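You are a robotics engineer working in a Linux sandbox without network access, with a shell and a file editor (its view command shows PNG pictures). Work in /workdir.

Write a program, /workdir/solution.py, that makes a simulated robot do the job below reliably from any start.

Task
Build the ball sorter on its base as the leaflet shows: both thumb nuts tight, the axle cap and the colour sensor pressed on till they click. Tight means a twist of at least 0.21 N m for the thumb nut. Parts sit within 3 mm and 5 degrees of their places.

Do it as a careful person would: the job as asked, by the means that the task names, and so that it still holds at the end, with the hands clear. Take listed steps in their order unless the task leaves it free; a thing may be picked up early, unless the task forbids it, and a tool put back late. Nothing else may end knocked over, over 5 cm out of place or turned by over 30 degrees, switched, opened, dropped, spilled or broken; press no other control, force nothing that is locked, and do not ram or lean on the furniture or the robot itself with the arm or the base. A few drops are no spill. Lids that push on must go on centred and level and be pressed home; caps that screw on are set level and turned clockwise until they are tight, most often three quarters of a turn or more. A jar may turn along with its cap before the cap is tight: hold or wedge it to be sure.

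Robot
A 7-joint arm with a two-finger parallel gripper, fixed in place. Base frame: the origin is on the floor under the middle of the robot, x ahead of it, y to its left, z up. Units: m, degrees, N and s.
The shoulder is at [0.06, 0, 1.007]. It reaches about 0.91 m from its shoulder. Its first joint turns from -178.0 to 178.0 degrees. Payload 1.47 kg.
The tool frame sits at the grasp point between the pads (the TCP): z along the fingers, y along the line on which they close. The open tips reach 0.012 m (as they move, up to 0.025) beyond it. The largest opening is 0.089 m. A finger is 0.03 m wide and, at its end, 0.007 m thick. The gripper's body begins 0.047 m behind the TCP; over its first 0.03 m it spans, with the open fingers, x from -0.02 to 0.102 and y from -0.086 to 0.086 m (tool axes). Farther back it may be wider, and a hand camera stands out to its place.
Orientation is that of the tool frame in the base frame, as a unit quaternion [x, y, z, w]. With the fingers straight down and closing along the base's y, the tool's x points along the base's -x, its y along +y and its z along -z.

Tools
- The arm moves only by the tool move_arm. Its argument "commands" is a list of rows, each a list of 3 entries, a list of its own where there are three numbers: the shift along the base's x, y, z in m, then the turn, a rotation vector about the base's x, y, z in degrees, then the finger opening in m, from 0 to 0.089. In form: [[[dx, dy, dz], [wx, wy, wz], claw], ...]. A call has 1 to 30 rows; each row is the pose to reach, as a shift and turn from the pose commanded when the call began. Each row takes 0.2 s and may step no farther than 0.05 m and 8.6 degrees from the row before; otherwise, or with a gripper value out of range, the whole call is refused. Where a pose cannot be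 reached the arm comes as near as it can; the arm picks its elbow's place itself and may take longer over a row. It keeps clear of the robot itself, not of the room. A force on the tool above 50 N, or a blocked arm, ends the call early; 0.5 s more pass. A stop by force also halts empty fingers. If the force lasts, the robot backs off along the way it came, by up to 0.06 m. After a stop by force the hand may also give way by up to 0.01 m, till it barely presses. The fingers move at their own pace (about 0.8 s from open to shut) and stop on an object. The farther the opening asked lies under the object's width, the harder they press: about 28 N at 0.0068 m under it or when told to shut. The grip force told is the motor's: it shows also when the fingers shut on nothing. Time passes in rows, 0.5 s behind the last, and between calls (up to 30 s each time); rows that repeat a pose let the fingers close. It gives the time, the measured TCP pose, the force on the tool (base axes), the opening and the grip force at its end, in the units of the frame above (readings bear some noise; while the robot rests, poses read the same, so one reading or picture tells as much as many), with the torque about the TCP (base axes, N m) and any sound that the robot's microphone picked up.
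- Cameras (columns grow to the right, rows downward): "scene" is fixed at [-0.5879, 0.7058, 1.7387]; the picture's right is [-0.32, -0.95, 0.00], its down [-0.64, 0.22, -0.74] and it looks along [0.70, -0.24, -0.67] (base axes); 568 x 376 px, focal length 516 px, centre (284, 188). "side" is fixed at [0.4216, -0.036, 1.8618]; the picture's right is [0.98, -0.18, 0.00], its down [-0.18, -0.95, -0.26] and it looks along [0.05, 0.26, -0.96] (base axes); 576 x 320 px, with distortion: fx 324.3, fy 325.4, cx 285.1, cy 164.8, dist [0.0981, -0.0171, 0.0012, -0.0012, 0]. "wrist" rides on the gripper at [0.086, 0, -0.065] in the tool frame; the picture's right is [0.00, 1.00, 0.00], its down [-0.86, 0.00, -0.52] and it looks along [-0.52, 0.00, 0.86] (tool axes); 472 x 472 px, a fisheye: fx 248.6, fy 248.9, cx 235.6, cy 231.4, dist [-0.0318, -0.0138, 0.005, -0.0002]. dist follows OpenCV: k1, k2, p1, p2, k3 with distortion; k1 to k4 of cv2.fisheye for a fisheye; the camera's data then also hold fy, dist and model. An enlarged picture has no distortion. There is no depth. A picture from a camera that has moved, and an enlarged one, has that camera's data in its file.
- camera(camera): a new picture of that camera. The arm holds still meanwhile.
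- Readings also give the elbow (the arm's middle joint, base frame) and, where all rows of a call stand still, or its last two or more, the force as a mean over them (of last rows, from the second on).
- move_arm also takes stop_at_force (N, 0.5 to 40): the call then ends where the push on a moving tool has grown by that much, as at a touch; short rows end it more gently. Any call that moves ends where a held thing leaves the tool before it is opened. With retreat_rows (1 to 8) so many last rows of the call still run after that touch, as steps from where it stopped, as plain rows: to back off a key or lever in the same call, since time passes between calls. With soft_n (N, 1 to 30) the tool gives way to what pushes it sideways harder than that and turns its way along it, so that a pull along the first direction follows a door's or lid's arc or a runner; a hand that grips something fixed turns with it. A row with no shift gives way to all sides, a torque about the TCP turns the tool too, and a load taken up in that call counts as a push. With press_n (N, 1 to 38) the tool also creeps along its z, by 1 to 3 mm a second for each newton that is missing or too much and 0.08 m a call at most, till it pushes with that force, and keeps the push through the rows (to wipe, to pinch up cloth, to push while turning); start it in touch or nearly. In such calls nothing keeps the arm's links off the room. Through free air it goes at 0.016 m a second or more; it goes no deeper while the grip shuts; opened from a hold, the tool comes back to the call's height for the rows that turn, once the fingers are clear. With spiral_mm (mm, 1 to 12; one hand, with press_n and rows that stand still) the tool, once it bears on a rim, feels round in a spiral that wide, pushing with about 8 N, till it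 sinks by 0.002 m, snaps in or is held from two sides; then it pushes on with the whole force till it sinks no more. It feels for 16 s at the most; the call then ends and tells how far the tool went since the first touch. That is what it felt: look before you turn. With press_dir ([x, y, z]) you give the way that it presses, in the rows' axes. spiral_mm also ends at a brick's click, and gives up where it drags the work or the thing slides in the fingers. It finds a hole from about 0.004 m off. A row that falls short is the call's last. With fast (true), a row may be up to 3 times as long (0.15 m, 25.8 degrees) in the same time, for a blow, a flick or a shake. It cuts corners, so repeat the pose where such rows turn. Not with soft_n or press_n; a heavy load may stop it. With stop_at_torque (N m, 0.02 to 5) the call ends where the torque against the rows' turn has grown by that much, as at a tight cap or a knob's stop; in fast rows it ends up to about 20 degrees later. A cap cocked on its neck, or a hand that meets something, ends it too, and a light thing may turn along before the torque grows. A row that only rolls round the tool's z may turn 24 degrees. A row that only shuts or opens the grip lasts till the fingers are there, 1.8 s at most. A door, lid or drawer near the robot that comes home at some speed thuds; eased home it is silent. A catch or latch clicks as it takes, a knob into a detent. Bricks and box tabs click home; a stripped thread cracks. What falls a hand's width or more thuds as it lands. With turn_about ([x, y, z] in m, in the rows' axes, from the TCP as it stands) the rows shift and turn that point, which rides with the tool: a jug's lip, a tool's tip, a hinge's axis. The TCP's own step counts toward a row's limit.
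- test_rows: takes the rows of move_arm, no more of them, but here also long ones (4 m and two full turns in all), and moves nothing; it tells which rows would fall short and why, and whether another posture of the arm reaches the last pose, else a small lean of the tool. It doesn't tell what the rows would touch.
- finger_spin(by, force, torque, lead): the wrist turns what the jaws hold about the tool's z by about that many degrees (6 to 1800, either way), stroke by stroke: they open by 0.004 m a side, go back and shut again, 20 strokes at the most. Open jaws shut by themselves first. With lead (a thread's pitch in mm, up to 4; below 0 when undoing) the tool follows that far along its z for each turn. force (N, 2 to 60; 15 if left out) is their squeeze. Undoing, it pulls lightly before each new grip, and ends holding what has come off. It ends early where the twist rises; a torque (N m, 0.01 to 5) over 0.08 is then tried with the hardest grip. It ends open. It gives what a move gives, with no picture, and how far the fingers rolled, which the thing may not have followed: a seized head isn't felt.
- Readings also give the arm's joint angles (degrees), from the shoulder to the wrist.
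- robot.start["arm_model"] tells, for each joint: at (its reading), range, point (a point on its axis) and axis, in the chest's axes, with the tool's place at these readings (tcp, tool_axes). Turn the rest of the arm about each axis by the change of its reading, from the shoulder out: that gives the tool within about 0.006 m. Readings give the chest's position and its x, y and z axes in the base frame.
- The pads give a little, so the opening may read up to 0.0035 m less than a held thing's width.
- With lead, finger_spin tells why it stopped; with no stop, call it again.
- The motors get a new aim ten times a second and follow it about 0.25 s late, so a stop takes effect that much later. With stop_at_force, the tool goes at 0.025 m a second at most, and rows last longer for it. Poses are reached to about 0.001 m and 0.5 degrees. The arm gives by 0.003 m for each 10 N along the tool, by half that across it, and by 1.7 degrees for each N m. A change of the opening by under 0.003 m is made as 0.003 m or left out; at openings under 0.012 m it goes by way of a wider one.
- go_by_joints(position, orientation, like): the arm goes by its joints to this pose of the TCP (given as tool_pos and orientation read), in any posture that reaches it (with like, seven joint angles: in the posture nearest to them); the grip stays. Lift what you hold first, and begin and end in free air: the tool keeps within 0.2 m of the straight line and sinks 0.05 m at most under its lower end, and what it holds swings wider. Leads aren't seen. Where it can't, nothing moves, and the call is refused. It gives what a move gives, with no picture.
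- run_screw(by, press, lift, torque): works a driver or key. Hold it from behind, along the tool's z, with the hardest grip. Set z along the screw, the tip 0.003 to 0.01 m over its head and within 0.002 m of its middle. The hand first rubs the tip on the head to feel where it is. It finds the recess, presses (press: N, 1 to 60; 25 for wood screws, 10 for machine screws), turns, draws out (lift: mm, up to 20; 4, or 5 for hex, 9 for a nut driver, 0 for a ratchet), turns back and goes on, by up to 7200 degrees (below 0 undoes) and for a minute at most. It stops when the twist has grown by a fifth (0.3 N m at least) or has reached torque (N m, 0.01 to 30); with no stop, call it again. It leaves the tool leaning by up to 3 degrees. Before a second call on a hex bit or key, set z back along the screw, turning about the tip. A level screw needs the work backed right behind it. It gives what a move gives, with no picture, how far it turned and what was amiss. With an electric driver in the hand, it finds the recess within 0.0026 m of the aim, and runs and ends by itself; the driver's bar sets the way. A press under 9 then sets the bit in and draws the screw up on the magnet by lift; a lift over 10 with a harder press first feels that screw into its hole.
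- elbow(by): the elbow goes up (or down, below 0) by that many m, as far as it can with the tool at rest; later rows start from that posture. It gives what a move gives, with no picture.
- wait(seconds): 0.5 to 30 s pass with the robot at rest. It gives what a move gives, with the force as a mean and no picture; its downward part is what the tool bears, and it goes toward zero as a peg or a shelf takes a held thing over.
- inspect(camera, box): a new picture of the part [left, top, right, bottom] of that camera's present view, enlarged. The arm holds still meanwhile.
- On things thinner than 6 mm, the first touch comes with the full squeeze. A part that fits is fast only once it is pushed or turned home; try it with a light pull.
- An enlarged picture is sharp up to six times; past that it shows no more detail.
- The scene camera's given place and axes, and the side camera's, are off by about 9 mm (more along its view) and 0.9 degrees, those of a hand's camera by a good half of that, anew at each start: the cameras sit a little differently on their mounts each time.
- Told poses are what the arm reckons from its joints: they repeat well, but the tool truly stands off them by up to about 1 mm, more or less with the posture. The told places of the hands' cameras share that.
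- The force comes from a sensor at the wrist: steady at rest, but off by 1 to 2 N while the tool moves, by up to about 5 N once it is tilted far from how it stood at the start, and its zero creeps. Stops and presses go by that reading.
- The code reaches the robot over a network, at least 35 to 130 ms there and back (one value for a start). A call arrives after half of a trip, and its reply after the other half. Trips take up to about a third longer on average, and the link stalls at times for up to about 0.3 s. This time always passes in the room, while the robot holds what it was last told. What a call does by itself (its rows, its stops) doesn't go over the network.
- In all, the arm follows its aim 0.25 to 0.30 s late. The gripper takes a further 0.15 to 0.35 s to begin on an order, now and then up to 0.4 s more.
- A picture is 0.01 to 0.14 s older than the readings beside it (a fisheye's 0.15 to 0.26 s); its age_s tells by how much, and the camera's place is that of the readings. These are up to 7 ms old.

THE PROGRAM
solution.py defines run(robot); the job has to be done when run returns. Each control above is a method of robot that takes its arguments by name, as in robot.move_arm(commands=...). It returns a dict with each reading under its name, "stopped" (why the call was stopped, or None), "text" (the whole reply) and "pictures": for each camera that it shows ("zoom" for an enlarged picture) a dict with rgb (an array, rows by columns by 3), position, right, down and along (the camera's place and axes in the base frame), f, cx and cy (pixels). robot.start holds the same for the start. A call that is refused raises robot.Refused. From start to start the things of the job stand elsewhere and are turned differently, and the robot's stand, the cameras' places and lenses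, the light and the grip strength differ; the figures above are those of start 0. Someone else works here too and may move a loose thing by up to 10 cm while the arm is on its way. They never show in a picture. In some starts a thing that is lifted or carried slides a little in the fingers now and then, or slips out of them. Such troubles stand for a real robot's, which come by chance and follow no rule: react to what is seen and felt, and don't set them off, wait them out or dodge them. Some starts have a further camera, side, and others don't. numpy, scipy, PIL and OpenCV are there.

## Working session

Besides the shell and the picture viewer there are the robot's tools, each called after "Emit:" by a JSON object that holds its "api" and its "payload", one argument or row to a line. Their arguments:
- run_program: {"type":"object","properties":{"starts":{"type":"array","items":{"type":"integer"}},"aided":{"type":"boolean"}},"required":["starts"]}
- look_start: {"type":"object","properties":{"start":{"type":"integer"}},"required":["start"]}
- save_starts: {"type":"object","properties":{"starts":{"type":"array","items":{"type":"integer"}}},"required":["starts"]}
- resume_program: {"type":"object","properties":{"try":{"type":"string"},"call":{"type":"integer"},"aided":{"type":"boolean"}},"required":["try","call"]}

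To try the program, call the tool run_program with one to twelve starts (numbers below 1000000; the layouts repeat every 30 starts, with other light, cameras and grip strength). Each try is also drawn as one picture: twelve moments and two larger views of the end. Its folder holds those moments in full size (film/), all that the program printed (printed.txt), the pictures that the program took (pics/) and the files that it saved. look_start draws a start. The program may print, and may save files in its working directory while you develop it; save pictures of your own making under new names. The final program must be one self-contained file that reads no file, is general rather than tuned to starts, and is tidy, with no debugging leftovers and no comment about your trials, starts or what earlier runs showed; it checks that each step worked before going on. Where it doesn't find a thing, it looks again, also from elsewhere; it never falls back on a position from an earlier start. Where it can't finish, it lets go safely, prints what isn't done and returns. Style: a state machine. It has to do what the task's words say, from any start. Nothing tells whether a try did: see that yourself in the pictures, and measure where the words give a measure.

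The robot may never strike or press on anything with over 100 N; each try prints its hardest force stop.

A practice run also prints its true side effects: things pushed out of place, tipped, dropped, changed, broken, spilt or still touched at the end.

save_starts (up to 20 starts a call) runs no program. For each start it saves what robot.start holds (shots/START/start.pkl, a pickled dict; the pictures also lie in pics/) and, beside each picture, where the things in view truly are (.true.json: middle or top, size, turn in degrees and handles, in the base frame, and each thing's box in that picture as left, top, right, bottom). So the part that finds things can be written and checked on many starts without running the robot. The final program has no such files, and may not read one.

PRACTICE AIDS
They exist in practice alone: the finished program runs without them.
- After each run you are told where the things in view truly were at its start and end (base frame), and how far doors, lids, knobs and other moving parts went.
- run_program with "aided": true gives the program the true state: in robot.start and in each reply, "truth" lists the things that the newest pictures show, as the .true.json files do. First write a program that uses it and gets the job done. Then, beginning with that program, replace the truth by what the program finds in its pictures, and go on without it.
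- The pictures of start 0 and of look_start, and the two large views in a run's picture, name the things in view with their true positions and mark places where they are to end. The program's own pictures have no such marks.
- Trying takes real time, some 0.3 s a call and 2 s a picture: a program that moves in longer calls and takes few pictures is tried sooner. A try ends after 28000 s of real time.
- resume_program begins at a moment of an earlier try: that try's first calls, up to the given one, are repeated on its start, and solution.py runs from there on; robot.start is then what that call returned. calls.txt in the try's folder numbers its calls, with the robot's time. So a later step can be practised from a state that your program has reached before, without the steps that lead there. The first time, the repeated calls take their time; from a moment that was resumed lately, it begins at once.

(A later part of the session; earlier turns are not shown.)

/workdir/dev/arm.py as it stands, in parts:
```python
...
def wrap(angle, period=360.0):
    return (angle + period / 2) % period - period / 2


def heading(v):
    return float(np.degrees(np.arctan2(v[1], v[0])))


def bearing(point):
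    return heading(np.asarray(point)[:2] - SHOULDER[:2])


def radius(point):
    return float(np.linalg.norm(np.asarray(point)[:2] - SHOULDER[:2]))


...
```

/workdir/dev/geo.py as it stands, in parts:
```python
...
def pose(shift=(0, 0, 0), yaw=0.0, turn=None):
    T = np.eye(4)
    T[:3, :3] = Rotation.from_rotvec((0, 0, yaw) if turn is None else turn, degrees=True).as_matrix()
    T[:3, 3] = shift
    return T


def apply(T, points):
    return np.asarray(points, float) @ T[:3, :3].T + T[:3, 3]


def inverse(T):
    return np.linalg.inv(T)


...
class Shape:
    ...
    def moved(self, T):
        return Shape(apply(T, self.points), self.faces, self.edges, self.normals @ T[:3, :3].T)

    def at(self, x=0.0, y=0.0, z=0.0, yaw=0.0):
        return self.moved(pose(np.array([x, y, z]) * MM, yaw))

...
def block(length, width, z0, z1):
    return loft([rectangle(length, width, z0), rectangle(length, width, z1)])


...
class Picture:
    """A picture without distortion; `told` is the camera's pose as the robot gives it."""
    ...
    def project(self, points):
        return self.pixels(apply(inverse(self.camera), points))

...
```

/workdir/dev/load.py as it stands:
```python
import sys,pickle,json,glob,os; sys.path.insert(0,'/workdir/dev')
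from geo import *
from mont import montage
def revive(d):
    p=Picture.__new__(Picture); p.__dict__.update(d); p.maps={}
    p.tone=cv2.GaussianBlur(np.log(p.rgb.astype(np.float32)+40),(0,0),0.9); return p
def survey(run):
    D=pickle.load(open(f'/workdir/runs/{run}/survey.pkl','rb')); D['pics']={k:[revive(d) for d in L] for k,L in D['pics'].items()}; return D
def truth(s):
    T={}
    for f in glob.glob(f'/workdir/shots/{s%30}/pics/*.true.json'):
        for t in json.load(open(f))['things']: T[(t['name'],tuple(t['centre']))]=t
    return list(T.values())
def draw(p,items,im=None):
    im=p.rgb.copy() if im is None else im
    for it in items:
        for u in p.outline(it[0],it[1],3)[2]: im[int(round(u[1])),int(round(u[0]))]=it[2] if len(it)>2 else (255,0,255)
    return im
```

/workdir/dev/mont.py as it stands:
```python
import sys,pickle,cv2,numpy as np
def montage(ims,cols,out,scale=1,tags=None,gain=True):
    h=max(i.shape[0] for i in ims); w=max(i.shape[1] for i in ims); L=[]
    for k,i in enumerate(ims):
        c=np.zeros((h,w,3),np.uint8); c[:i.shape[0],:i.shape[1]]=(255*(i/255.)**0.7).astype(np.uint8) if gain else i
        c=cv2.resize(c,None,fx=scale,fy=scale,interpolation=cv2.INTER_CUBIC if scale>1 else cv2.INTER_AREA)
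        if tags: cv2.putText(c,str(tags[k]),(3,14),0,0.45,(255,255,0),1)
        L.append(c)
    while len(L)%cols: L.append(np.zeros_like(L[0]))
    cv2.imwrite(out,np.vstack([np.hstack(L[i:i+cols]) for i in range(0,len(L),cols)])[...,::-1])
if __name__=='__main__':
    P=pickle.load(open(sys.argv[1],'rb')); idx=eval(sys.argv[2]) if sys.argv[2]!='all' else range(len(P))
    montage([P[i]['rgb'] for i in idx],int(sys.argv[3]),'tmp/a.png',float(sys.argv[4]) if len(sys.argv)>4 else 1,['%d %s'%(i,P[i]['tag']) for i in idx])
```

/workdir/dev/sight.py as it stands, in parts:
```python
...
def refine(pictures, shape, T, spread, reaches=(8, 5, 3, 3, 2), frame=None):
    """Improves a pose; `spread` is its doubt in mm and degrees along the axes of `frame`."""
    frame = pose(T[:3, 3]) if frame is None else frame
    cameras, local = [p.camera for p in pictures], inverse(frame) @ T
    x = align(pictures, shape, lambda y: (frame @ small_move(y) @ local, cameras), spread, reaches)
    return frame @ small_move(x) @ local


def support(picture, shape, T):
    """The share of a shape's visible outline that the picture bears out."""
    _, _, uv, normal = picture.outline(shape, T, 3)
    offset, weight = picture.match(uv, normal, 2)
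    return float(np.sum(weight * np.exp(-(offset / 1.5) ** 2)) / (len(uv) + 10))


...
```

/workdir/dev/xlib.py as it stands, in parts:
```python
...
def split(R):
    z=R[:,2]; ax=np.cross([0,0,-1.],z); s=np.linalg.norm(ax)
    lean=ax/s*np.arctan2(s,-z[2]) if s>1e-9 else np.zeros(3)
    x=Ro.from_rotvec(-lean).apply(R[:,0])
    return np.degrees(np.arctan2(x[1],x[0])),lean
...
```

View /workdir/start0/pics/000_scene.png

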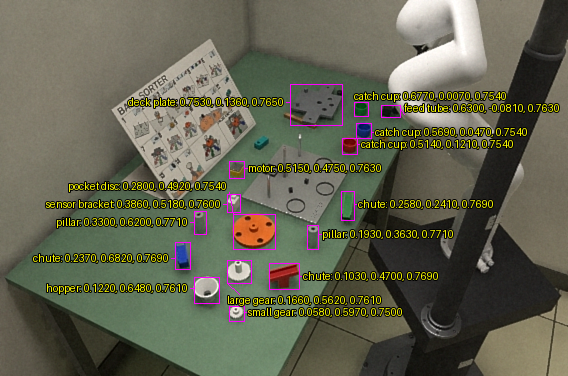

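```bash
cd /workdir; cat tmp/m2.py | head -80; python3 -c "
import sys; sys.path.insert(0,'dev')
from load import *
for t in truth(7): print(t)
"; ls runs/013_start7; head -50 runs/013_start7/printed.txt; cat dev/x5.py; cat dev/xlib.py
```

```text
import sys; sys.path.insert(0,'dev')
from measure import *
P=pickle.load(open('runs/007_start1/pics.pkl','rb'))
corr=np.array([.0023,.00575,-.0045,1.0,-.117,-.275])
def sel(n): return [p for p in P if p['tag'].startswith(n)]
def gear(ro,ri,N,z0,z1,a1=.13,a2=.33,ph=0):
    a=(np.arange(N)[:,None]+np.array([-a2,-a1,a1,a2]))*2*np.pi/N+np.radians(ph); r=np.tile([ri,ro,ro,ri],(N,1))
    xy=np.stack([(r*np.cos(a)).ravel(),(r*np.sin(a)).ravel()],1)
    return loft([np.c_[xy,np.full(4*N,z0)],np.c_[xy,np.full(4*N,z1)],circle(3,z1,4*N),circle(3,z0,4*N)],True)
def chute(p):
    def U(x,z):
        w,i,h,t=p['w']/2,p['wi']/2,p['h'],p['t']; c,s=np.cos(np.radians(p['sl'])),np.sin(np.radians(p['sl']))
        return np.array([(x*c+v*s+p['x0'],y,p['z0']-x*s+v*c) for y,v in((-i,h),(-w,h),(-w,0),(w,0),(w,h),(i,h),(i,t),(-i,t))])[[1,2,3,4,5,6,7,0]]
    top=rectangle(p['pl'],p['w']-.02,p['z0']+1); top[:,2]-=top[:,0]*np.tan(np.radians(p['sl']))
    return loft([U(-p['L']/2,0),U(p['L']/2,0)])+loft([rectangle(p['pl'],p['w']-.02,0),top])
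def deck(p):
    e,w,b,f,h=p['ex'],p['wx'],p['by'],p['fy'],p['ey']
    o=[(w,-f),(w,-h),(e,-h),(e,h),(w,h),(w,b),(-w,b),(-w,h),(-e,h),(-e,-h),(-w,-h),(-w,-f)]
    s=loft([np.c_[o,np.zeros(12)],np.c_[o,np.full(12,p['t'])]])+mark(circle(p['r0'],p['t']))
    for k in(-1,0,1): s=s+mark(circle(p['r1'],p['t'])).at(y=-p['hr']).turned(k*p['ang'])
    for k in(-1,1): s=s+mark(circle(p['r2'],p['t'])).at(x=k*p['rx'])+peg(p['ps'],p['t'],p['ph'],1.2).at(y=p['pr']).turned(k*p['pa'])
    return s
def disc(p):
    s=lathe([(p['R'],0),(p['R'],p['t']),(p['hub'],p['t']),(p['hub'],p['h']),(p['b'],p['h']),(p['b'],0)],True,72)
    for k in range(4): s=s+mark(circle(p['r'],p['t'])).at(x=p['pr']).turned(90*k)
    return s
def count(n,X,r,z):
    p=Picture(sel(n)[0],pose(corr[:3],turn=corr[3:])); a=np.arange(720)*np.pi/360
    uv=p.project(np.c_[X[0]+r*np.cos(a),X[1]+r*np.sin(a),np.full(720,z)]).astype('f4')
    g=cv2.remap(p.tone,uv[None,:,0],uv[None,:,1],cv2.INTER_LINEAR)[0].mean(1); f=np.abs(np.fft.rfft(g)); return int(f[10:].argmax()+10)
NS=count('sgear',[0.3737,0.3673],.015,.749); NL=count('lgear',[0.4326,0.3042],.0275,.7486); print(NS,NL)
J={
'motor':(lambda p:block(p['s'],p['s'],0,p['h'])+lathe([(p['r'],p['h']),(p['r'],p['H']-.7),(p['r']-.7,p['H'])],n=24)+mark(circle(p['b'],p['h']+.5)),dict(s=32,h=30,r=3,H=46,b=6),[0.635,0.057,.74],108),
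'sgear':(lambda p:gear(p['R'],p['ri'],NS,0,p['t'],p['a1']/10,p['a2']/10)+lathe([(p['hub'],p['t']),(p['hub'],p['h']-1),(p['hub']-1,p['h']),(p['b'],p['h']),(p['b'],0)],True),dict(R=16.2,ri=13.5,a1=1.3,a2=3.3,t=9.5,hub=7.5,h=19.5,b=3.3),[0.3737,0.3673,.74],2),
'lgear':(lambda p:gear(p['R'],p['ri'],NL,0,p['t'],p['a1']/10,p['a2']/10)+lathe([(p['hub'],p['t']),(p['hub'],p['h']-1),(p['hub']-1,p['h']),(p['b'],p['h']),(p['b'],0)],True),dict(R=28.8,ri=26.1,a1=1.3,a2=3.3,t=9,hub=8,h=40.5,b=4.3),[0.4326,0.3042,.74],-175),
'chute':(chute,dict(w=24,wi=18,h=12.5,t=3,sl=13.5,x0=0,z0=37,L=66,pl=24),[0.375,0.132,.74],-40),
'pillar':(lambda p:lathe([(p['R'],0),(p['R'],p['h']),(p['b'],p['h']),(p['b']-1.2,p['h']-1.2),(p['b']-1.2,0)],True),dict(R=12,h=62,b=5.7),[0.46,0.186,.74],0),
'disc':(disc,dict(R=54,t=14,hub=12,h=28,b=4.4,r=8,pr=42),[0.571,0.158,.74],-90),
'hopper':(lambda p:lathe([(p['r'],0),(p['r'],p['t']),(p['R'],p['h']),(p['Ri'],p['h']),(p['b'],p['t2']),(p['b'],0)],True),dict(r=15.5,t=16,R=28,Ri=25,h=42,b=9,t2=16),[0.581,0.317,.74],0),
'bracket':(lambda p:block(p['l'],p['w'],0,p['h'])+peg(p['s'],p['h'],p['H'],1.2).at(x=p['x']),dict(l=29,w=22,h=32,s=10,H=40,x=5),[0.313,-0.051,.74],-151),
'cup':(lambda p:lathe([(p['R'],0),(p['R'],p['h']),(p['r'],p['h']),(p['r'],p['t'])]),dict(R=22,h=28,r=19,t=3),[0.288,-0.188,.74],0),
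'sensor':(lambda p:block(p['l'],p['w'],0,p['h'])+mark(circle(p['r'],p['h'])).at(x=p['x']),dict(l=44,w=22,h=18,r=5,x=12),[0.383,-0.353,.74],0),
'feed':(lambda p:block(p['l'],p['w'],0,p['h']).at(x=p['x'])+tube(p['R'],p['r'],p['z0'],p['H']).at(x=p['tx']),dict(l=29,w=22,h=30,x=-14,R=12,r=9,z0=16,H=46,tx=16.5),[0.353,-0.454,.74],-152),
'nut':(lambda p:tube(p['R'],p['r'],0,p['h'],12),dict(R=15.5,r=4.3,h=12),[0.445,-0.440,.74],0),
'cap':(lambda p:lathe([(p['R'],0),(p['R'],p['h']-1),(p['R']-1,p['h'])]),dict(R=10,h=16),[0.624,-0.113,.74],0),
'deck':(deck,dict(ex=116,wx=62,by=82,fy=62,ey=22,t=8,r0=9,r1=8,hr=42,ang=50,r2=4.6,rx=98,ps=10,ph=23,pr=76,pa=35),[0.603-0.0095,-0.399-.003,.754],-71),
}
out=[]
for n in sys.argv[1:] or J:
    b,par,X,yaw=J[n]; print(n)
    D=sel(n); pics=[Picture(d,pose(corr[:3],turn=corr[3:])) for d in D]; sh=b(par); best=[]
    yaws={'sensor':range(0,360,10),'nut':range(0,30,5),'sgear':np.arange(0,15,1.5),'lgear':np.arange(0,8,.8),'disc':range(0,90,10)}.get(n,[yaw,yaw+180] if n in('chute','bracket','feed','deck') else [yaw])
    rng=np.arange(-.006,.0061,.002) if n in('sensor','nut','cap') else [0]
    for y in yaws:
      for dx in rng:
       for dy in rng:
        T=pose(np.array(X)+[dx,dy,0],y); sc=0
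        for p in pics[:2]:
            e,t,uv,nr=p.outline(sh,T,12); sc+=np.minimum(p.slopes(uv,nr,1 if 'gear' in n else 6).max(1),.15).mean()
        best.append((sc,y,dx,dy))
    _,y,dx,dy=max(best)
    ims,_,T=measure(b,par,list(par),D,pose(np.array(X)+[dx,dy,0],y),corr,reaches=(3,3,3,3,2,2) if 'gear' in n else (20,16,12,12,8,8,6,4,4,4,3,3,2),slack=.0003)
    out+=ims[:2] if len(sys.argv)==1 and n in('chute','feed') else ims[:1] if len(sys.argv)==1 else ims[:2]
montage(out,4,'tmp/a.png',0.8)
{'name': 'motor', 'centre': [0.082, 0.544, 0.763], 'size': [0.032, 0.032, 0.046], 'yaw': 117.0, 'tilt': 0, 'foot_top_z': [0.74, 0.786], 'box': [206, 325, 230, 353]}
{'name': 'small gear', 'centre': [0.292, 0.606, 0.75], 'size': [0.029, 0.029, 0.02], 'yaw': -60.0, 'tilt': 0, 'foot_top_z': [0.74, 0.76], 'box': [163, 259, 178, 273]}
{'name': 'large gear', 'centre': [0.343, 0.467, 0.761], 'size': [0.054, 0.054, 0.042], 'yaw': -24.0, 'tilt': 0, 'foot_top_z': [0.74, 0.782], 'box': [214, 222, 238, 245]}
{'name': 'chute', 'centre': [0.189, 0.617, 0.769], 'size': [0.067, 0.024, 0.058], 'yaw': -41.0, 'tilt': 0, 'foot_top_z': [0.74, 0.798], 'box': [153, 281, 184, 314]}
{'name': 'catch cup', 'centre': [0.627, 0.014, 0.754], 'size': [0.044, 0.044, 0.028], 'yaw': 175.0, 'tilt': 0, 'foot_top_z': [0.74, 0.768], 'box': [339, 123, 354, 139]}
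{'name': 'chute', 'centre': [0.224, 0.698, 0.769], 'size': [0.067, 0.024, 0.058], 'yaw': -4.0, 'tilt': 0, 'foot_top_z': [0.74, 0.798], 'box': [117, 278, 137, 311]}
{'name': 'catch cup', 'centre': [0.646, 0.156, 0.754], 'size': [0.044, 0.044, 0.028], 'yaw': -63.0, 'tilt': 0, 'foot_top_z': [0.74, 0.768], 'box': [295, 128, 309, 144]}
{'name': 'chute', 'centre': [0.279, 0.409, 0.769], 'size': [0.067, 0.024, 0.058], 'yaw': 73.0, 'tilt': 0, 'foot_top_z': [0.74, 0.798], 'box': [241, 228, 271, 253]}
{'name': 'catch cup', 'centre': [0.762, -0.103, 0.754], 'size': [0.044, 0.044, 0.028], 'yaw': 19.0, 'tilt': 0, 'foot_top_z': [0.74, 0.768], 'box': [354, 96, 368, 110]}
{'name': 'pillar', 'centre': [0.199, 0.39, 0.771], 'size': [0.024, 0.024, 0.062], 'yaw': -171.0, 'tilt': 0, 'foot_top_z': [0.74, 0.802], 'box': [270, 251, 281, 278]}
{'name': 'pillar', 'centre': [0.221, 0.488, 0.771], 'size': [0.024, 0.024, 0.062], 'yaw': 178.0, 'tilt': 0, 'foot_top_z': [0.74, 0.802], 'box': [222, 256, 236, 283]}
{'name': 'deck plate', 'centre': [0.906, 0.215, 0.764], 'size': [0.232, 0.144, 0.023], 'yaw': 10.0, 'tilt': 6, 'foot_top_z': [0.74, 0.787], 'box': [232, 83, 285, 112]}
{'name': 'pocket disc', 'centre': [0.417, 0.566, 0.754], 'size': [0.108, 0.108, 0.028], 'yaw': 64.0, 'tilt': 0, 'foot_top_z': [0.74, 0.768], 'box': [156, 205, 202, 241]}
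{'name': 'feed tube', 'centre': [0.769, 0.05, 0.763], 'size': [0.057, 0.024, 0.046], 'yaw': -37.0, 'tilt': 0, 'foot_top_z': [0.74, 0.786], 'box': [313, 97, 323, 118]}
{'name': 'hopper', 'centre': [0.457, 0.716, 0.761], 'size': [0.056, 0.056, 0.042], 'yaw': 131.0, 'tilt': 0, 'foot_top_z': [0.74, 0.782], 'box': [99, 207, 123, 232]}
{'name': 'sensor bracket', 'centre': [0.515, 0.503, 0.76], 'size': [0.029, 0.022, 0.04], 'yaw': 155.0, 'tilt': 0, 'foot_top_z': [0.74, 0.78], 'box': [191, 181, 203, 197]}
calls.txt
film
film.png
pics
printed.txt
solution.py
survey.pkl
base [np.float32(0.7), np.float32(0.67), np.float32(0.5), np.float32(0.41), np.float32(0.4), np.float32(0.38)] [0.5221 0.3468 0.7598] -45.0 aim [0.44 0.29 0.74] 0.8 t 0.7
cal [0.5195 0.3493 0.7519] -45.04 [-1.6   0.67  6.71] [-0.02 -0.19 -0.02] [0.63, 0.69, 0.63, 0.58, 0.71] t 4.3
def run(robot):
    a=Arm(robot)
    def gj(p,R,like=None):
        kw=dict(like=list(map(float,like))) if like is not None else {}
        return a.take(robot.go_by_joints(position=list(map(float,p)),orientation=list(Ro.from_matrix(R).as_quat()),**kw))
    gj([0.45,0,1.05],tool_R(0),[0,-10,0,110,0,80,0])
    sc=robot.start['pictures']['scene']
    def sz(tag,X,half):
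        X=X-sc['position']; z=X@sc['along']; u=X@sc['right']/z*sc['f']+sc['cx']; v=X@sc['down']/z*sc['f']+sc['cy']; h=half/z*sc['f']
        a.keep(robot.inspect(camera='scene',box=[max(0,int(u-h*1.5)),max(0,int(v-h)),min(567,int(u+h*1.5)),min(375,int(v+h))])['pictures']['zoom'],tag)
    # name, xy, tool yaw, width, tip height, top
    L=[('nut',(0.4456,-0.4456),6.55+15,.029,.006,.016),('sensor',(0.384,-0.3612),-18,.022,.004,.02),('feed',(0.3532+.0123,-0.4541+.0066),28.2,.022,.010,.046),('cap',(.6271,-.1198),90,.02,.004,.017),
       ('bracket',(0.3134,-0.0504),28.7,.022,.012,.04),('motor',(0.6359,0.0564),107.4,.032,.012,.046),('chute',(0.3764,0.1319),-39.7,.024,.025,.058),('hopper',(0.5822,0.3158),0,.056,.02,.042),
       ('sgear',(0.3737,0.3673),0,.015,.0115,.02),('lgear',(0.4326,0.3042),0,.016,.02,.042),('pillar',(0.4611,0.1861),0,.024,.035,.062),('disc',(0.5715,0.1577),90,.024,.0155,.028)]
    try:
      for n,xy,yaw,w,th,top in L:
        z=0.74+th+tip(w); R=tool_R(yaw); a.claw=min(w+0.02,0.089)
        a.arc([*xy,0.93],R); a.line([*xy,z+0.05],R); a.line([*xy,z+0.03],R); f0=robot.wait(seconds=1)['mean force']; a.line([*xy,z],R,hold=2); a.grip(0.0); r=a.last
        a.line([*xy,z+0.03],R); f1=robot.wait(seconds=1)['mean force']
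        print(n,'w',r['gripper_width'],'grip',r['gripper_force'],'F',r['wrist_force'],'weight',np.round(np.array(f1)-f0,2),r['stopped'])
        a.zoom(a.p+R[:,2]*0.025,0.045,'hand '+n)
        a.line([*xy,0.95],R); q=a.q.copy()
        p=np.array([0.30,-0.33,1.12]); a.arc(p,tool_R(-145))
        a.line(p,tool_R(-145,50),hold=2); sz('side '+n,a.p+a.R[:,2]*0.025,0.045)
        a.line(p+[0,0,0.05],tool_R(-145,120),hold=2); sz('under '+n,a.p+a.R[:,2]*0.025,0.045 if n!='disc' else .07)
        a.line(p,tool_R(-145)); a.arc([*xy,0.95],R); a.line([*xy,z+0.004],R); a.line([*xy,z-0.003],R,step=0.002,stop_at_force=5); a.grip(min(w+0.02,0.089)); a.line([*xy,0.93],R)
    finally: a.save()
import numpy as np, cv2, time, pickle
from scipy.spatial.transform import Rotation as Ro
SH=np.array([0.06,0.0])
def Rz(a): return Ro.from_euler('z',a,degrees=True).as_matrix()
def wrap(a): return (a+180)%360-180
DOWN=np.diag([1.,-1.,-1.])
def tool_R(yaw,pitch=0,roll=0):
    # yaw: heading of tool x; pitch>0: tool z leans toward +tool x
    return Rz(yaw)@DOWN@Ro.from_euler('y',pitch,degrees=True).as_matrix()@Ro.from_euler('x',roll,degrees=True).as_matrix()
def split(R):
    z=R[:,2]; ax=np.cross([0,0,-1.],z); s=np.linalg.norm(ax)
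    lean=ax/s*np.arctan2(s,-z[2]) if s>1e-9 else np.zeros(3)
    x=Ro.from_rotvec(-lean).apply(R[:,0])
    return np.degrees(np.arctan2(x[1],x[0])),lean
def bearing(p): return np.degrees(np.arctan2(p[1]-SH[1],p[0]-SH[0]))
class Arm:
    def __init__(s,robot):
        s.r=robot; s.take(robot.start); s.claw=0.089 if s.w>0.085 else 0.0; s.pics=[]
    def take(s,r):
        s.last=r; s.p=np.array(r['tool_pos']); s.R=Ro.from_quat(r['orientation']).as_matrix(); s.w=r['gripper_width']; s.q=np.array(r['joint angles']); s.F=np.array(r['wrist_force']); return r
    def rows(s,poses,**kw):
        c=[[list(map(float,p-s.p)),list(map(float,Ro.from_matrix(R@s.R.T).as_rotvec(degrees=True))),float(s.claw)] for p,R in poses]
        return s.take(s.r.move_arm(commands=c,**kw))
    def line(s,p,R=None,step=0.03,hold=1,**kw):
        p=np.array(p,float); R=s.R if R is None else R
        rv=Ro.from_matrix(R@s.R.T).as_rotvec()
        n=int(max(np.linalg.norm(p-s.p)/step,np.degrees(np.linalg.norm(rv))/7,0.5))+1
        n=min(n,30-hold)
        P=[(s.p+(p-s.p)*t,Ro.from_rotvec(rv*t).as_matrix()@s.R) for t in np.arange(1,n+1)/n]
        return s.rows(P+[P[-1]]*hold,**kw)
    def arc(s,p,R):
        p=np.array(p,float)
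        y0,l0=split(s.R); y1,l1=split(R); b0=bearing(s.p); b1=bearing(p)
        k0=wrap(y0-b0); k0+=360*np.round((-s.q[6]-k0)/360); k1=wrap(y1-b1)
        r0=np.linalg.norm(s.p[:2]-SH); r1=np.linalg.norm(p[:2]-SH); z0=s.p[2]
        def at(t):
            b=b0+(b1-b0)*t; r=r0+(r1-r0)*t
            return np.array([SH[0]+r*np.cos(np.radians(b)),SH[1]+r*np.sin(np.radians(b)),z0+(p[2]-z0)*t]),Ro.from_rotvec(l0+(l1-l0)*t).as_matrix()@tool_R(b+k0+(k1-k0)*t)
        L=np.hypot(np.hypot(r1-r0,p[2]-z0),max(r0,r1)*np.radians(b1-b0)); A=np.hypot(b1-b0+k1-k0,np.degrees(np.linalg.norm(l1-l0)))
        n=int(max(L/0.042,A/7.5))+1
        P=[at(t) for t in np.arange(1,n+1)/n]
        while P:
            ch,P=P[:21],P[21:]
            r=s.rows(ch+([ch[-1]]*2 if not P else []))
            if r['stopped']: print('arc stopped',r['stopped']); break
        return r
    def grip(s,w):
        s.claw=w; return s.rows([(s.p,s.R)]*2)
    def cam(s):
        return s.p+s.R@[0.086,0,-0.065], s.R@np.array([[0,1,0],[-0.856,0,-0.517],[-0.517,0,0.856]]).T
    def zoom(s,X,half,tag=''):
        c,C=s.cam(); d=C.T@(np.array(X)-c); ww=s.r.start['pictures'].get('wrist',dict(cx=235.6,cy=231.4,f=248.6))
        a=half/np.linalg.norm(d)*d[2]/np.linalg.norm(d)*0+half/d[2]
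        u=d[:2]/d[2]; pts=np.array([[u[0]-a,u[1]-a],[u[0]+a,u[1]+a],[u[0]-a,u[1]+a],[u[0]+a,u[1]-a]])
        rr=np.linalg.norm(pts,axis=1); th=np.arctan(rr); td=th*(1-0.0318*th**2-0.0138*th**4+0.005*th**6)
        px=pts*(td/rr)[:,None]*248.6+[ww['cx'],ww['cy']]
        box=[int(max(0,px[:,0].min())),int(max(0,px[:,1].min())),int(min(471,px[:,0].max())),int(min(471,px[:,1].max()))]
        pic=s.r.inspect(camera='wrist',box=box)['pictures']['zoom']
        s.keep(pic,tag); return pic
    def shot(s,tag='',cam='wrist'):
        pic=s.r.camera(camera=cam)['pictures'][cam]; s.keep(pic,tag); return pic
    def keep(s,pic,tag):
        s.pics.append(dict(pic,tag=tag,p=s.p.copy(),R=s.R.copy(),w=s.w,q=s.q.copy()))
    def view(s,X,yaw,dist=0.17,pitch=0):
        R=tool_R(yaw,pitch); p=np.array(X)-R@(np.array([0.086,0,-0.065])+dist*np.array([-0.517,0,0.856]))
        return p,R
    def save(s,name='pics.pkl'): pickle.dump(s.pics,open(name,'wb'))
def tip(w): return 0.012+np.sqrt(0.055**2-(0.035465-(0.0889-w)/2)**2)-0.042039
```

```bash
cd /workdir; cat > tmp/far.py <<'E'
import sys; sys.path.insert(0,'dev')
from load import *
from arm import *
for s in range(30):
    L=[]
    for t in truth(s):
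        r=radius(t['centre']); b=bearing(t['centre'])
        if r>0.70: L.append('%s %.2f(%d)'%(t['name'].split()[-1] if 'gear' not in t['name'] else t['name'][0]+'g',r,wrap(t['yaw']-b,180)))
    rs=[radius(t['centre']) for t in truth(s)]; bs=[bearing(t['centre']) for t in truth(s)]
    print(s,len(rs),'rmin %.2f b %d..%d'%(min(rs),min(bs),max(bs)),', '.join(L))
E
python3 tmp/far.py
```

```text
0 16 rmin 0.31 b -8..90 chute 0.70(-79), plate 0.71(-50)
1 16 rmin 0.26 b -57..49 pillar 0.73(-9)
2 16 rmin 0.40 b -7..76 pillar 0.77(-78), plate 0.81(-50), hopper 0.82(10)
3 16 rmin 0.40 b -8..80 chute 0.71(47), plate 0.81(-48), bracket 0.76(56)
4 16 rmin 0.36 b -3..85 chute 0.72(74), plate 0.76(-44)
5 16 rmin 0.30 b 2..91 plate 0.74(-56)
6 16 rmin 0.32 b -4..97 hopper 0.73(-48), bracket 0.70(-32)
7 16 rmin 0.41 b -8..87 chute 0.72(-80), cup 0.71(27), plate 0.87(-4), tube 0.71(-41), hopper 0.82(70)
8 16 rmin 0.32 b -52..56 sg 0.74(-61), pillar 0.74(-45)
9 16 rmin 0.41 b -1..85 chute 0.71(41), cup 0.70(56), plate 0.83(0), disc 0.72(89), bracket 0.76(81)
10 16 rmin 0.38 b 0..90 cup 0.70(69), pillar 0.75(-40), pillar 0.83(-26), disc 0.72(24), hopper 0.77(-5), bracket 0.71(77)
11 16 rmin 0.36 b -5..77 chute 0.81(-38), cup 0.75(82), plate 0.81(-55), hopper 0.72(-33)
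12 16 rmin 0.34 b 0..84 hopper 0.75(37)
13 16 rmin 0.30 b -55..55 
14 16 rmin 0.24 b -52..56 disc 0.78(1)
15 16 rmin 0.36 b -11..73 plate 0.81(-53), disc 0.77(-9), bracket 0.74(2)
16 16 rmin 0.36 b 0..87 cup 0.77(28), plate 0.71(-69), bracket 0.73(-49)
17 16 rmin 0.34 b -6..91 chute 0.76(-38), chute 0.70(-9), plate 0.84(20), hopper 0.83(42)
18 16 rmin 0.26 b -55..50 cup 0.74(62)
19 16 rmin 0.34 b -49..33 plate 0.78(-66), tube 0.74(28), hopper 0.74(-19)
20 16 rmin 0.45 b -8..90 plate 0.72(-67), disc 0.74(70), hopper 0.77(70)
21 16 rmin 0.39 b -2..91 chute 0.74(31), pillar 0.74(-19), plate 0.72(-47), tube 0.71(67), bracket 0.75(73)
22 16 rmin 0.39 b -10..87 cup 0.70(-59), pillar 0.74(-78), plate 0.80(26), hopper 0.77(-53)
23 16 rmin 0.36 b -9..80 chute 0.76(39), chute 0.74(-9), plate 0.80(-35), tube 0.71(-79), bracket 0.81(-61)
24 16 rmin 0.36 b -6..90 chute 0.73(-86), plate 0.78(31)
25 16 rmin 0.36 b -6..83 lg 0.76(-37), plate 0.81(13), disc 0.71(-77)
26 16 rmin 0.24 b -62..40 plate 0.79(83)
27 16 rmin 0.26 b -62..41 plate 0.71(-33), tube 0.77(-37)
28 16 rmin 0.30 b -12..75 chute 0.76(38), plate 0.85(25), tube 0.74(-68)
29 16 rmin 0.27 b -66..42 plate 0.72(-46)
```

```bash
cd /workdir; cat > tmp/v1.py <<'E'
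import sys; sys.path.insert(0,'dev')
from load import *
D=survey('013_start7'); print(D['pics']['survey'][0].rgb.shape, D['pics']['find'][0].rgb.shape)
montage([D['pics']['find'][0].rgb]+[D['pics']['survey'][i].rgb for i in (7,8,9,10,11)],3,'tmp/a.png',0.9)
E
python3 tmp/v1.py
```

```text
(472, 472, 3) (472, 472, 3)
```

View /workdir/tmp/a.png

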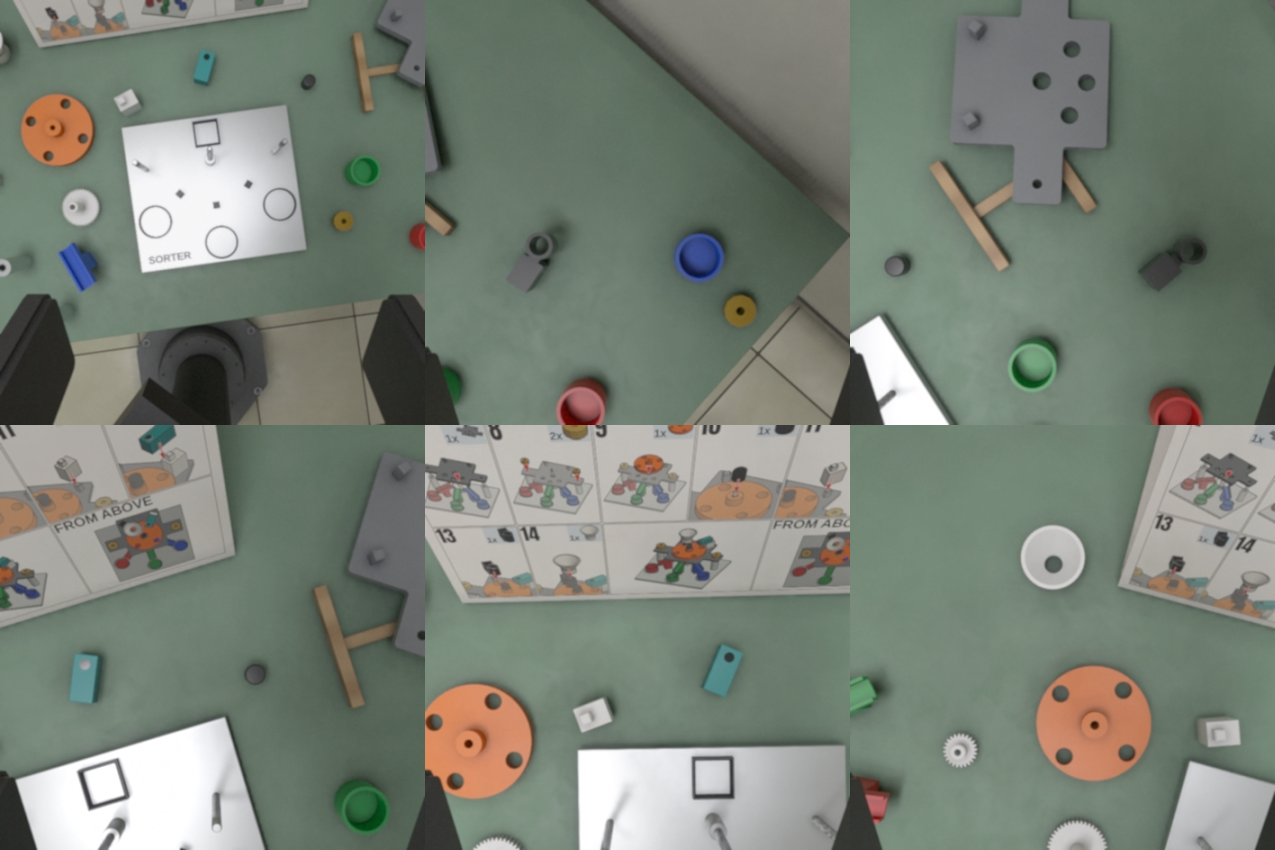

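```bash
cd /workdir; cat > tmp/v2.py <<'E'
import sys; sys.path.insert(0,'dev')
from load import *
ims=[]
for run in ('013_start7','013_start18'):
    D=survey(run); B=D['base']
    xs=np.arange(-.7,.7,.00125); ys=np.arange(.45,-.35,-.00125); X,Y=np.meshgrid(xs,ys)
    W=apply(B,np.stack([X,Y,np.full_like(X,-.01)],-1)); best=np.full(X.shape,1e9); im=np.zeros(X.shape+(3,),np.uint8)
    for p in D['pics']['survey']:
        uv=p.project(W).astype('f4'); ok=((uv>0)&(uv<p.size-1)).all(-1)
        d=np.linalg.norm(W[...,:2]-p.camera[:2,3],axis=-1); m=ok&(d<best); best[m]=d[m]
        im[m]=cv2.remap(p.rgb,uv[...,0],uv[...,1],cv2.INTER_LINEAR)[m]
    for g in np.arange(-.6,.61,.1):
        for h in np.arange(-.3,.41,.1): cv2.drawMarker(im,(int((g+.7)/.00125),int((.45-h)/.00125)),(255,255,0),0,5)
    ims.append(im)
montage(ims,1,'tmp/a.png',0.9)
import collections
for s in range(30):
    st=pickle.load(open(f'shots/{s}/start.pkl','rb')); print(s,np.round(st['chest position'],3),min(t['foot_top_z'][0] for t in truth(s)),np.round(st['arm_model']['joints'][1]['point'],3) if 'joints' in st['arm_model'] else '',end=' | ')
print(st['arm_model'])
E
python3 tmp/v2.py
```

```text
0 [-0.     0.     1.007] 0.74  | 1 [-0.     0.     1.007] 0.74  | 2 [0.    0.    1.007] 0.74  | 3 [0.    0.    1.007] 0.74  | 4 [-0.    -0.     1.007] 0.74  | 5 [-0.    -0.     1.007] 0.74  | 6 [-0.     0.     1.007] 0.739  | 7 [0.    0.    1.007] 0.74  | 8 [0.    0.    1.007] 0.74  | 9 [ 0.    -0.     1.007] 0.74  | 10 [0.    0.    1.007] 0.74  | 11 [ 0.    -0.     1.007] 0.74  | 12 [0.    0.    1.007] 0.74  | 13 [0.    0.    1.007] 0.74  | 14 [0.    0.    1.007] 0.739  | 15 [ 0.    -0.     1.007] 0.74  | 16 [0.    0.    1.007] 0.74  | 17 [-0.     0.     1.007] 0.74  | 18 [-0.    -0.     1.007] 0.74  | 19 [-0.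    -0.     1.007] 0.74  | 20 [0.    0.    1.007] 0.74  | 21 [-0.    -0.     1.007] 0.74  | 22 [-0.     0.     1.007] 0.737  | 23 [0.    0.    1.007] 0.74  | 24 [ 0.    -0.     1.007] 0.739  | 25 [-0.     0.     1.007] 0.739  | 26 [-0.     0.     1.007] 0.737  | 27 [-0.    -0.     1.007] 0.74  | 28 [-0.     0.     1.007] 0.739  | 29 [0.    0.    1.007] 0.74  | {'at': [-67.19, -13.39, -0.28, 113.97, -0.09, 79.4, 112.49], 'range': [[-175.0, 175.0], [-116.0, 118.0], [-175.0, 175.0], [-3.0, 181.0], [-175.0, 175.0], [-95.0, 178.0], [-175.0, 175.0]], 'point': [[0.06, 0.0, 0.0], [0.06, 0.0, 0.0], [0.0337, 0.0626, 0.285], [0.0533, 0.0154, 0.2972], [0.1877, -0.3087, 0.3105], [0.1877, -0.3087, 0.3105], [0.2169, -0.379, 0.2135]], 'axis': [[0.0, 0.0, 1.0], [0.9218, 0.3877, 0.0], [-0.0898, 0.2135, 0.9728], [0.9236, 0.3833, 0.0011], [0.3769, -0.9079, -0.1836], [0.9235, 0.3835, -0.0004], [-0.0002, -0.0005, -1.0]], 'slides': [False, False, False, False, False, False, False], 'tcp': [0.2168, -0.3791, 0.0637], 'tool_axes': [[-1.0, -0.0011, 0.0002], [-0.0011, 1.0, -0.0005], [-0.0002, -0.0005, -1.0]]}
```

View /workdir/tmp/a.png

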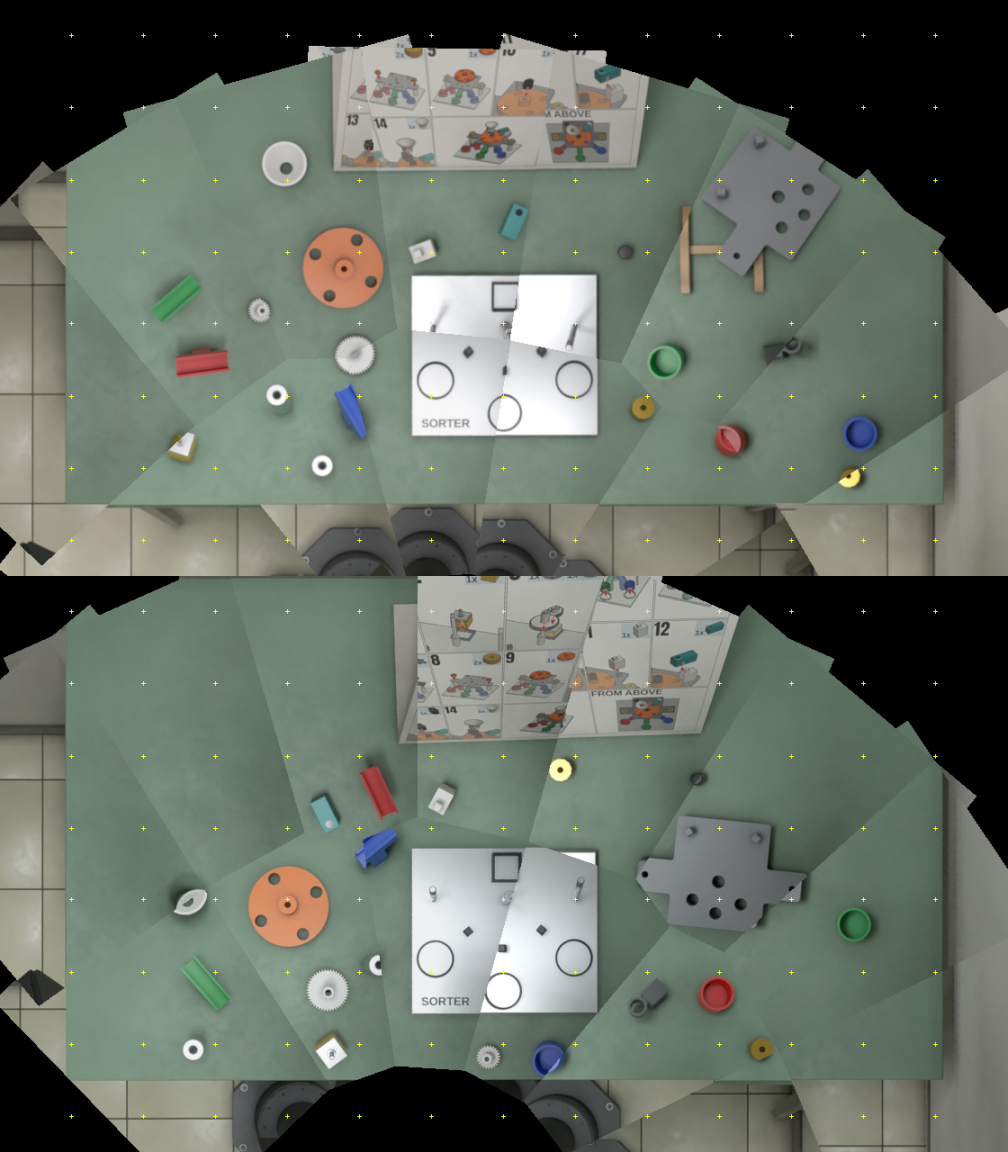

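```bash
cd /workdir; cat dev/measure.py; cat > tmp/m3.py <<'E'
import sys; sys.path.insert(0,'dev')
from load import *
from sight import *
from scipy.optimize import least_squares
def leaf(w,l,sl,t=3): return block(w,l,-t,0).at(y=l/2).moved(pose((0,0,0.003),turn=(sl,0,0)))
ims=[]
for run,x0 in (('013_start7',-.025),('013_start18',.065)):
    D=survey(run); B=D['base']; P=D['pics']['survey'][6:]+D['pics']['find']
    st=pickle.load(open('shots/%s/start.pkl'%run.split('start')[1],'rb')); sc=Picture(st['pictures']['scene'])
    best=[]
    for sl in range(35,70,3):
        sh=leaf(420,297,sl); T=refine(P,sh,B@pose((x0,.22,-.01)),(20,20,0,0,0,3),(16,12,8,5,3))
        best.append((np.mean([support(p,sh,T) for p in P]),sl,T))
    s,sl,T=max(best,key=lambda b:b[0]); print([(round(b[0],2),b[1]) for b in best],(inverse(B)@T)[:3,3],heading((inverse(B)@T)[:,0]))
    ims+=[draw(p,[(leaf(420,297,sl),T)]) for p in (P[3],P[5],sc)]
montage(ims,3,'tmp/a.png',0.75)
E
python3 tmp/m3.py
```

```text
import sys,pickle; sys.path.insert(0,'dev')
from geo import *
from mont import montage
def fingers(d):
    T=np.eye(4); T[:3,:3]=d['R']; T[:3,3]=d['p']; w=d['w']*500
    s=block(36,40,-60,15).at(y=w+18)+block(36,40,-60,15).at(y=-w-18)+block(54,110,-62,-47)
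    s=s.moved(T); return [s.points[s.faces]]
def measure(build,par,free,data,T0,corr=np.zeros(6),fit_corr=False,reaches=(12,8,5,3,3,2,2),slack=0.0004,fit_z=False,out=None):
    pics=[Picture(d) for d in data]
    for p,d in zip(pics,data): p.blockers=fingers(d)
    n=len(free); x=np.r_[[par[k] for k in free],np.zeros(4),corr*[1000,1000,1000,1,1,1],np.zeros(3*len(pics))]
    sig=np.r_[np.full(n,3.),10,10,5 if fit_z else 1e-3,20,np.array([5,5,5,.7,.7,.7])*(1 if fit_corr else 1e-4),np.full(3*len(pics),slack*1000)]; x0=x.copy()
    def state(x,sh=None):
        sh=sh or build(dict(par,**dict(zip(free,x[:n]))))
        T=pose(x[n:n+3]*MM)@T0@pose(yaw=x[n+3]); C=pose(x[n+4:n+7]*MM,turn=x[n+7:n+10])
        return sh,T,[pose(x[n+10+3*i:n+13+3*i]*MM)@p.told@C for i,p in enumerate(pics)]
    for reach in reaches:
        sh,T,cams=state(x); S=[]
        for p,c in zip(pics,cams):
            p.camera=c; e,t,uv,nr=p.outline(sh,T,4); o,w=p.match(uv,nr,reach); S.append((sh.edges[e],t,np.sum(uv*nr,1)+o,nr,w))
        def res(x,sh=None):
            sh,T,cams=state(x,sh)
            return np.concatenate([np.sum(p.pixels(apply(inverse(c)@T,sh.points[e[:,0]]*(1-t[:,None])+sh.points[e[:,1]]*t[:,None]))*nr,1)-g for p,c,(e,t,g,nr,w) in zip(pics,cams,S)])
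        r=res(x); J=np.stack([(res(x+np.eye(len(x))[i]*.01,None if i<n else sh)-r)/.01 for i in range(len(x))],1); w0=np.concatenate([s[4] for s in S]); dx=np.zeros(len(x))
        for it in range(6):
            rr=r+J@dx; w=w0/(1+(rr/(reach*.25))**2)**2*0.3
            H=J.T@(J*w[:,None])+np.diag(sig**-2.); dx=-np.linalg.solve(H,J.T@(w*r)+(x-x0)/sig**2)
        x=x+dx
    sd=np.sqrt(np.diag(np.linalg.inv(H))); sh,T,cams=state(x)
    print(' '.join('%s=%.2f(%.2f)'%(k,x[i],sd[i]) for i,k in enumerate(free)))
    print('  pos',T[:3,3].round(4),'yaw %.2f'%np.degrees(np.arctan2(T[1,0],T[0,0])),'rms %.2f'%np.sqrt(np.sum(w*rr**2)/w.sum()),'slack %.2f'%x[n+10:].std(), ('corr',x[n+4:n+10].round(3),sd[n+4:n+10].round(2)) if fit_corr else '')
    ims=[]
    for p,c in zip(pics,cams):
        p.camera=c; im=p.rgb.copy(); uv=p.outline(sh,T,4)[2]
        for u in uv: im[int(round(u[1])),int(round(u[0]))]=(255,0,255); im[int(round(u[1])),int(round(u[0]))+1]=(255,0,255)
        ims.append(im)
    return ims,x[n+4:n+10]*[.001,.001,.001,1,1,1],T
def base(p):
    s=block(p['bw'],p['b1']+p['b0'],-p['bt'],0).at(y=(p['b1']-p['b0'])/2)
    for k in(-1,0,1):
        s=s+tube(p['ro'],p['ri'],0,p['rh']).at(y=-p['rr']).turned(k*p['ang'])+peg(p['ps'],0,p['ph'],p['pc']).at(y=-p['pr']).turned(k*p['ang'])
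    s=s+loft([rectangle(p['mo'],p['mo'],0),rectangle(p['mo'],p['mo'],p['mh']),rectangle(p['mi'],p['mi'],p['mh']),rectangle(p['mi'],p['mi'],0)],True).at(y=p['my'])
    s=s+lathe([(p['a0'],0),(p['a0'],p['h0']),(p['a1'],p['h0']),(p['a1'],p['h1']),(p['a2'],p['h1']),(p['a2'],p['h2']-1),(p['a2']-1,p['h2'])],n=24)
    for k in(-1,1): s=s+lathe([(p['rod'],0),(p['rod'],p['rodh']-.5),(p['rod']-.5,p['rodh'])],n=24).at(x=k*p['rx'])
    return s
[(np.float64(0.2), 35), (np.float64(0.2), 38), (np.float64(0.2), 41), (np.float64(0.21), 44), (np.float64(0.22), 47), (np.float64(0.23), 50), (np.float64(0.24), 53), (np.float64(0.25), 56), (np.float64(0.25), 59), (np.float64(0.25), 62), (np.float64(0.24), 65), (np.float64(0.22), 68)] [-0.02748899  0.21652527 -0.01      ] -0.38021177978485104
[(np.float64(0.26), 35), (np.float64(0.26), 38), (np.float64(0.26), 41), (np.float64(0.26), 44), (np.float64(0.25), 47), (np.float64(0.25), 50), (np.float64(0.25), 53), (np.float64(0.26), 56), (np.float64(0.3), 59), (np.float64(0.29), 62), (np.float64(0.25), 65), (np.float64(0.24), 68)] [ 0.06285466  0.22477221 -0.01      ] 1.9247532173049728
```

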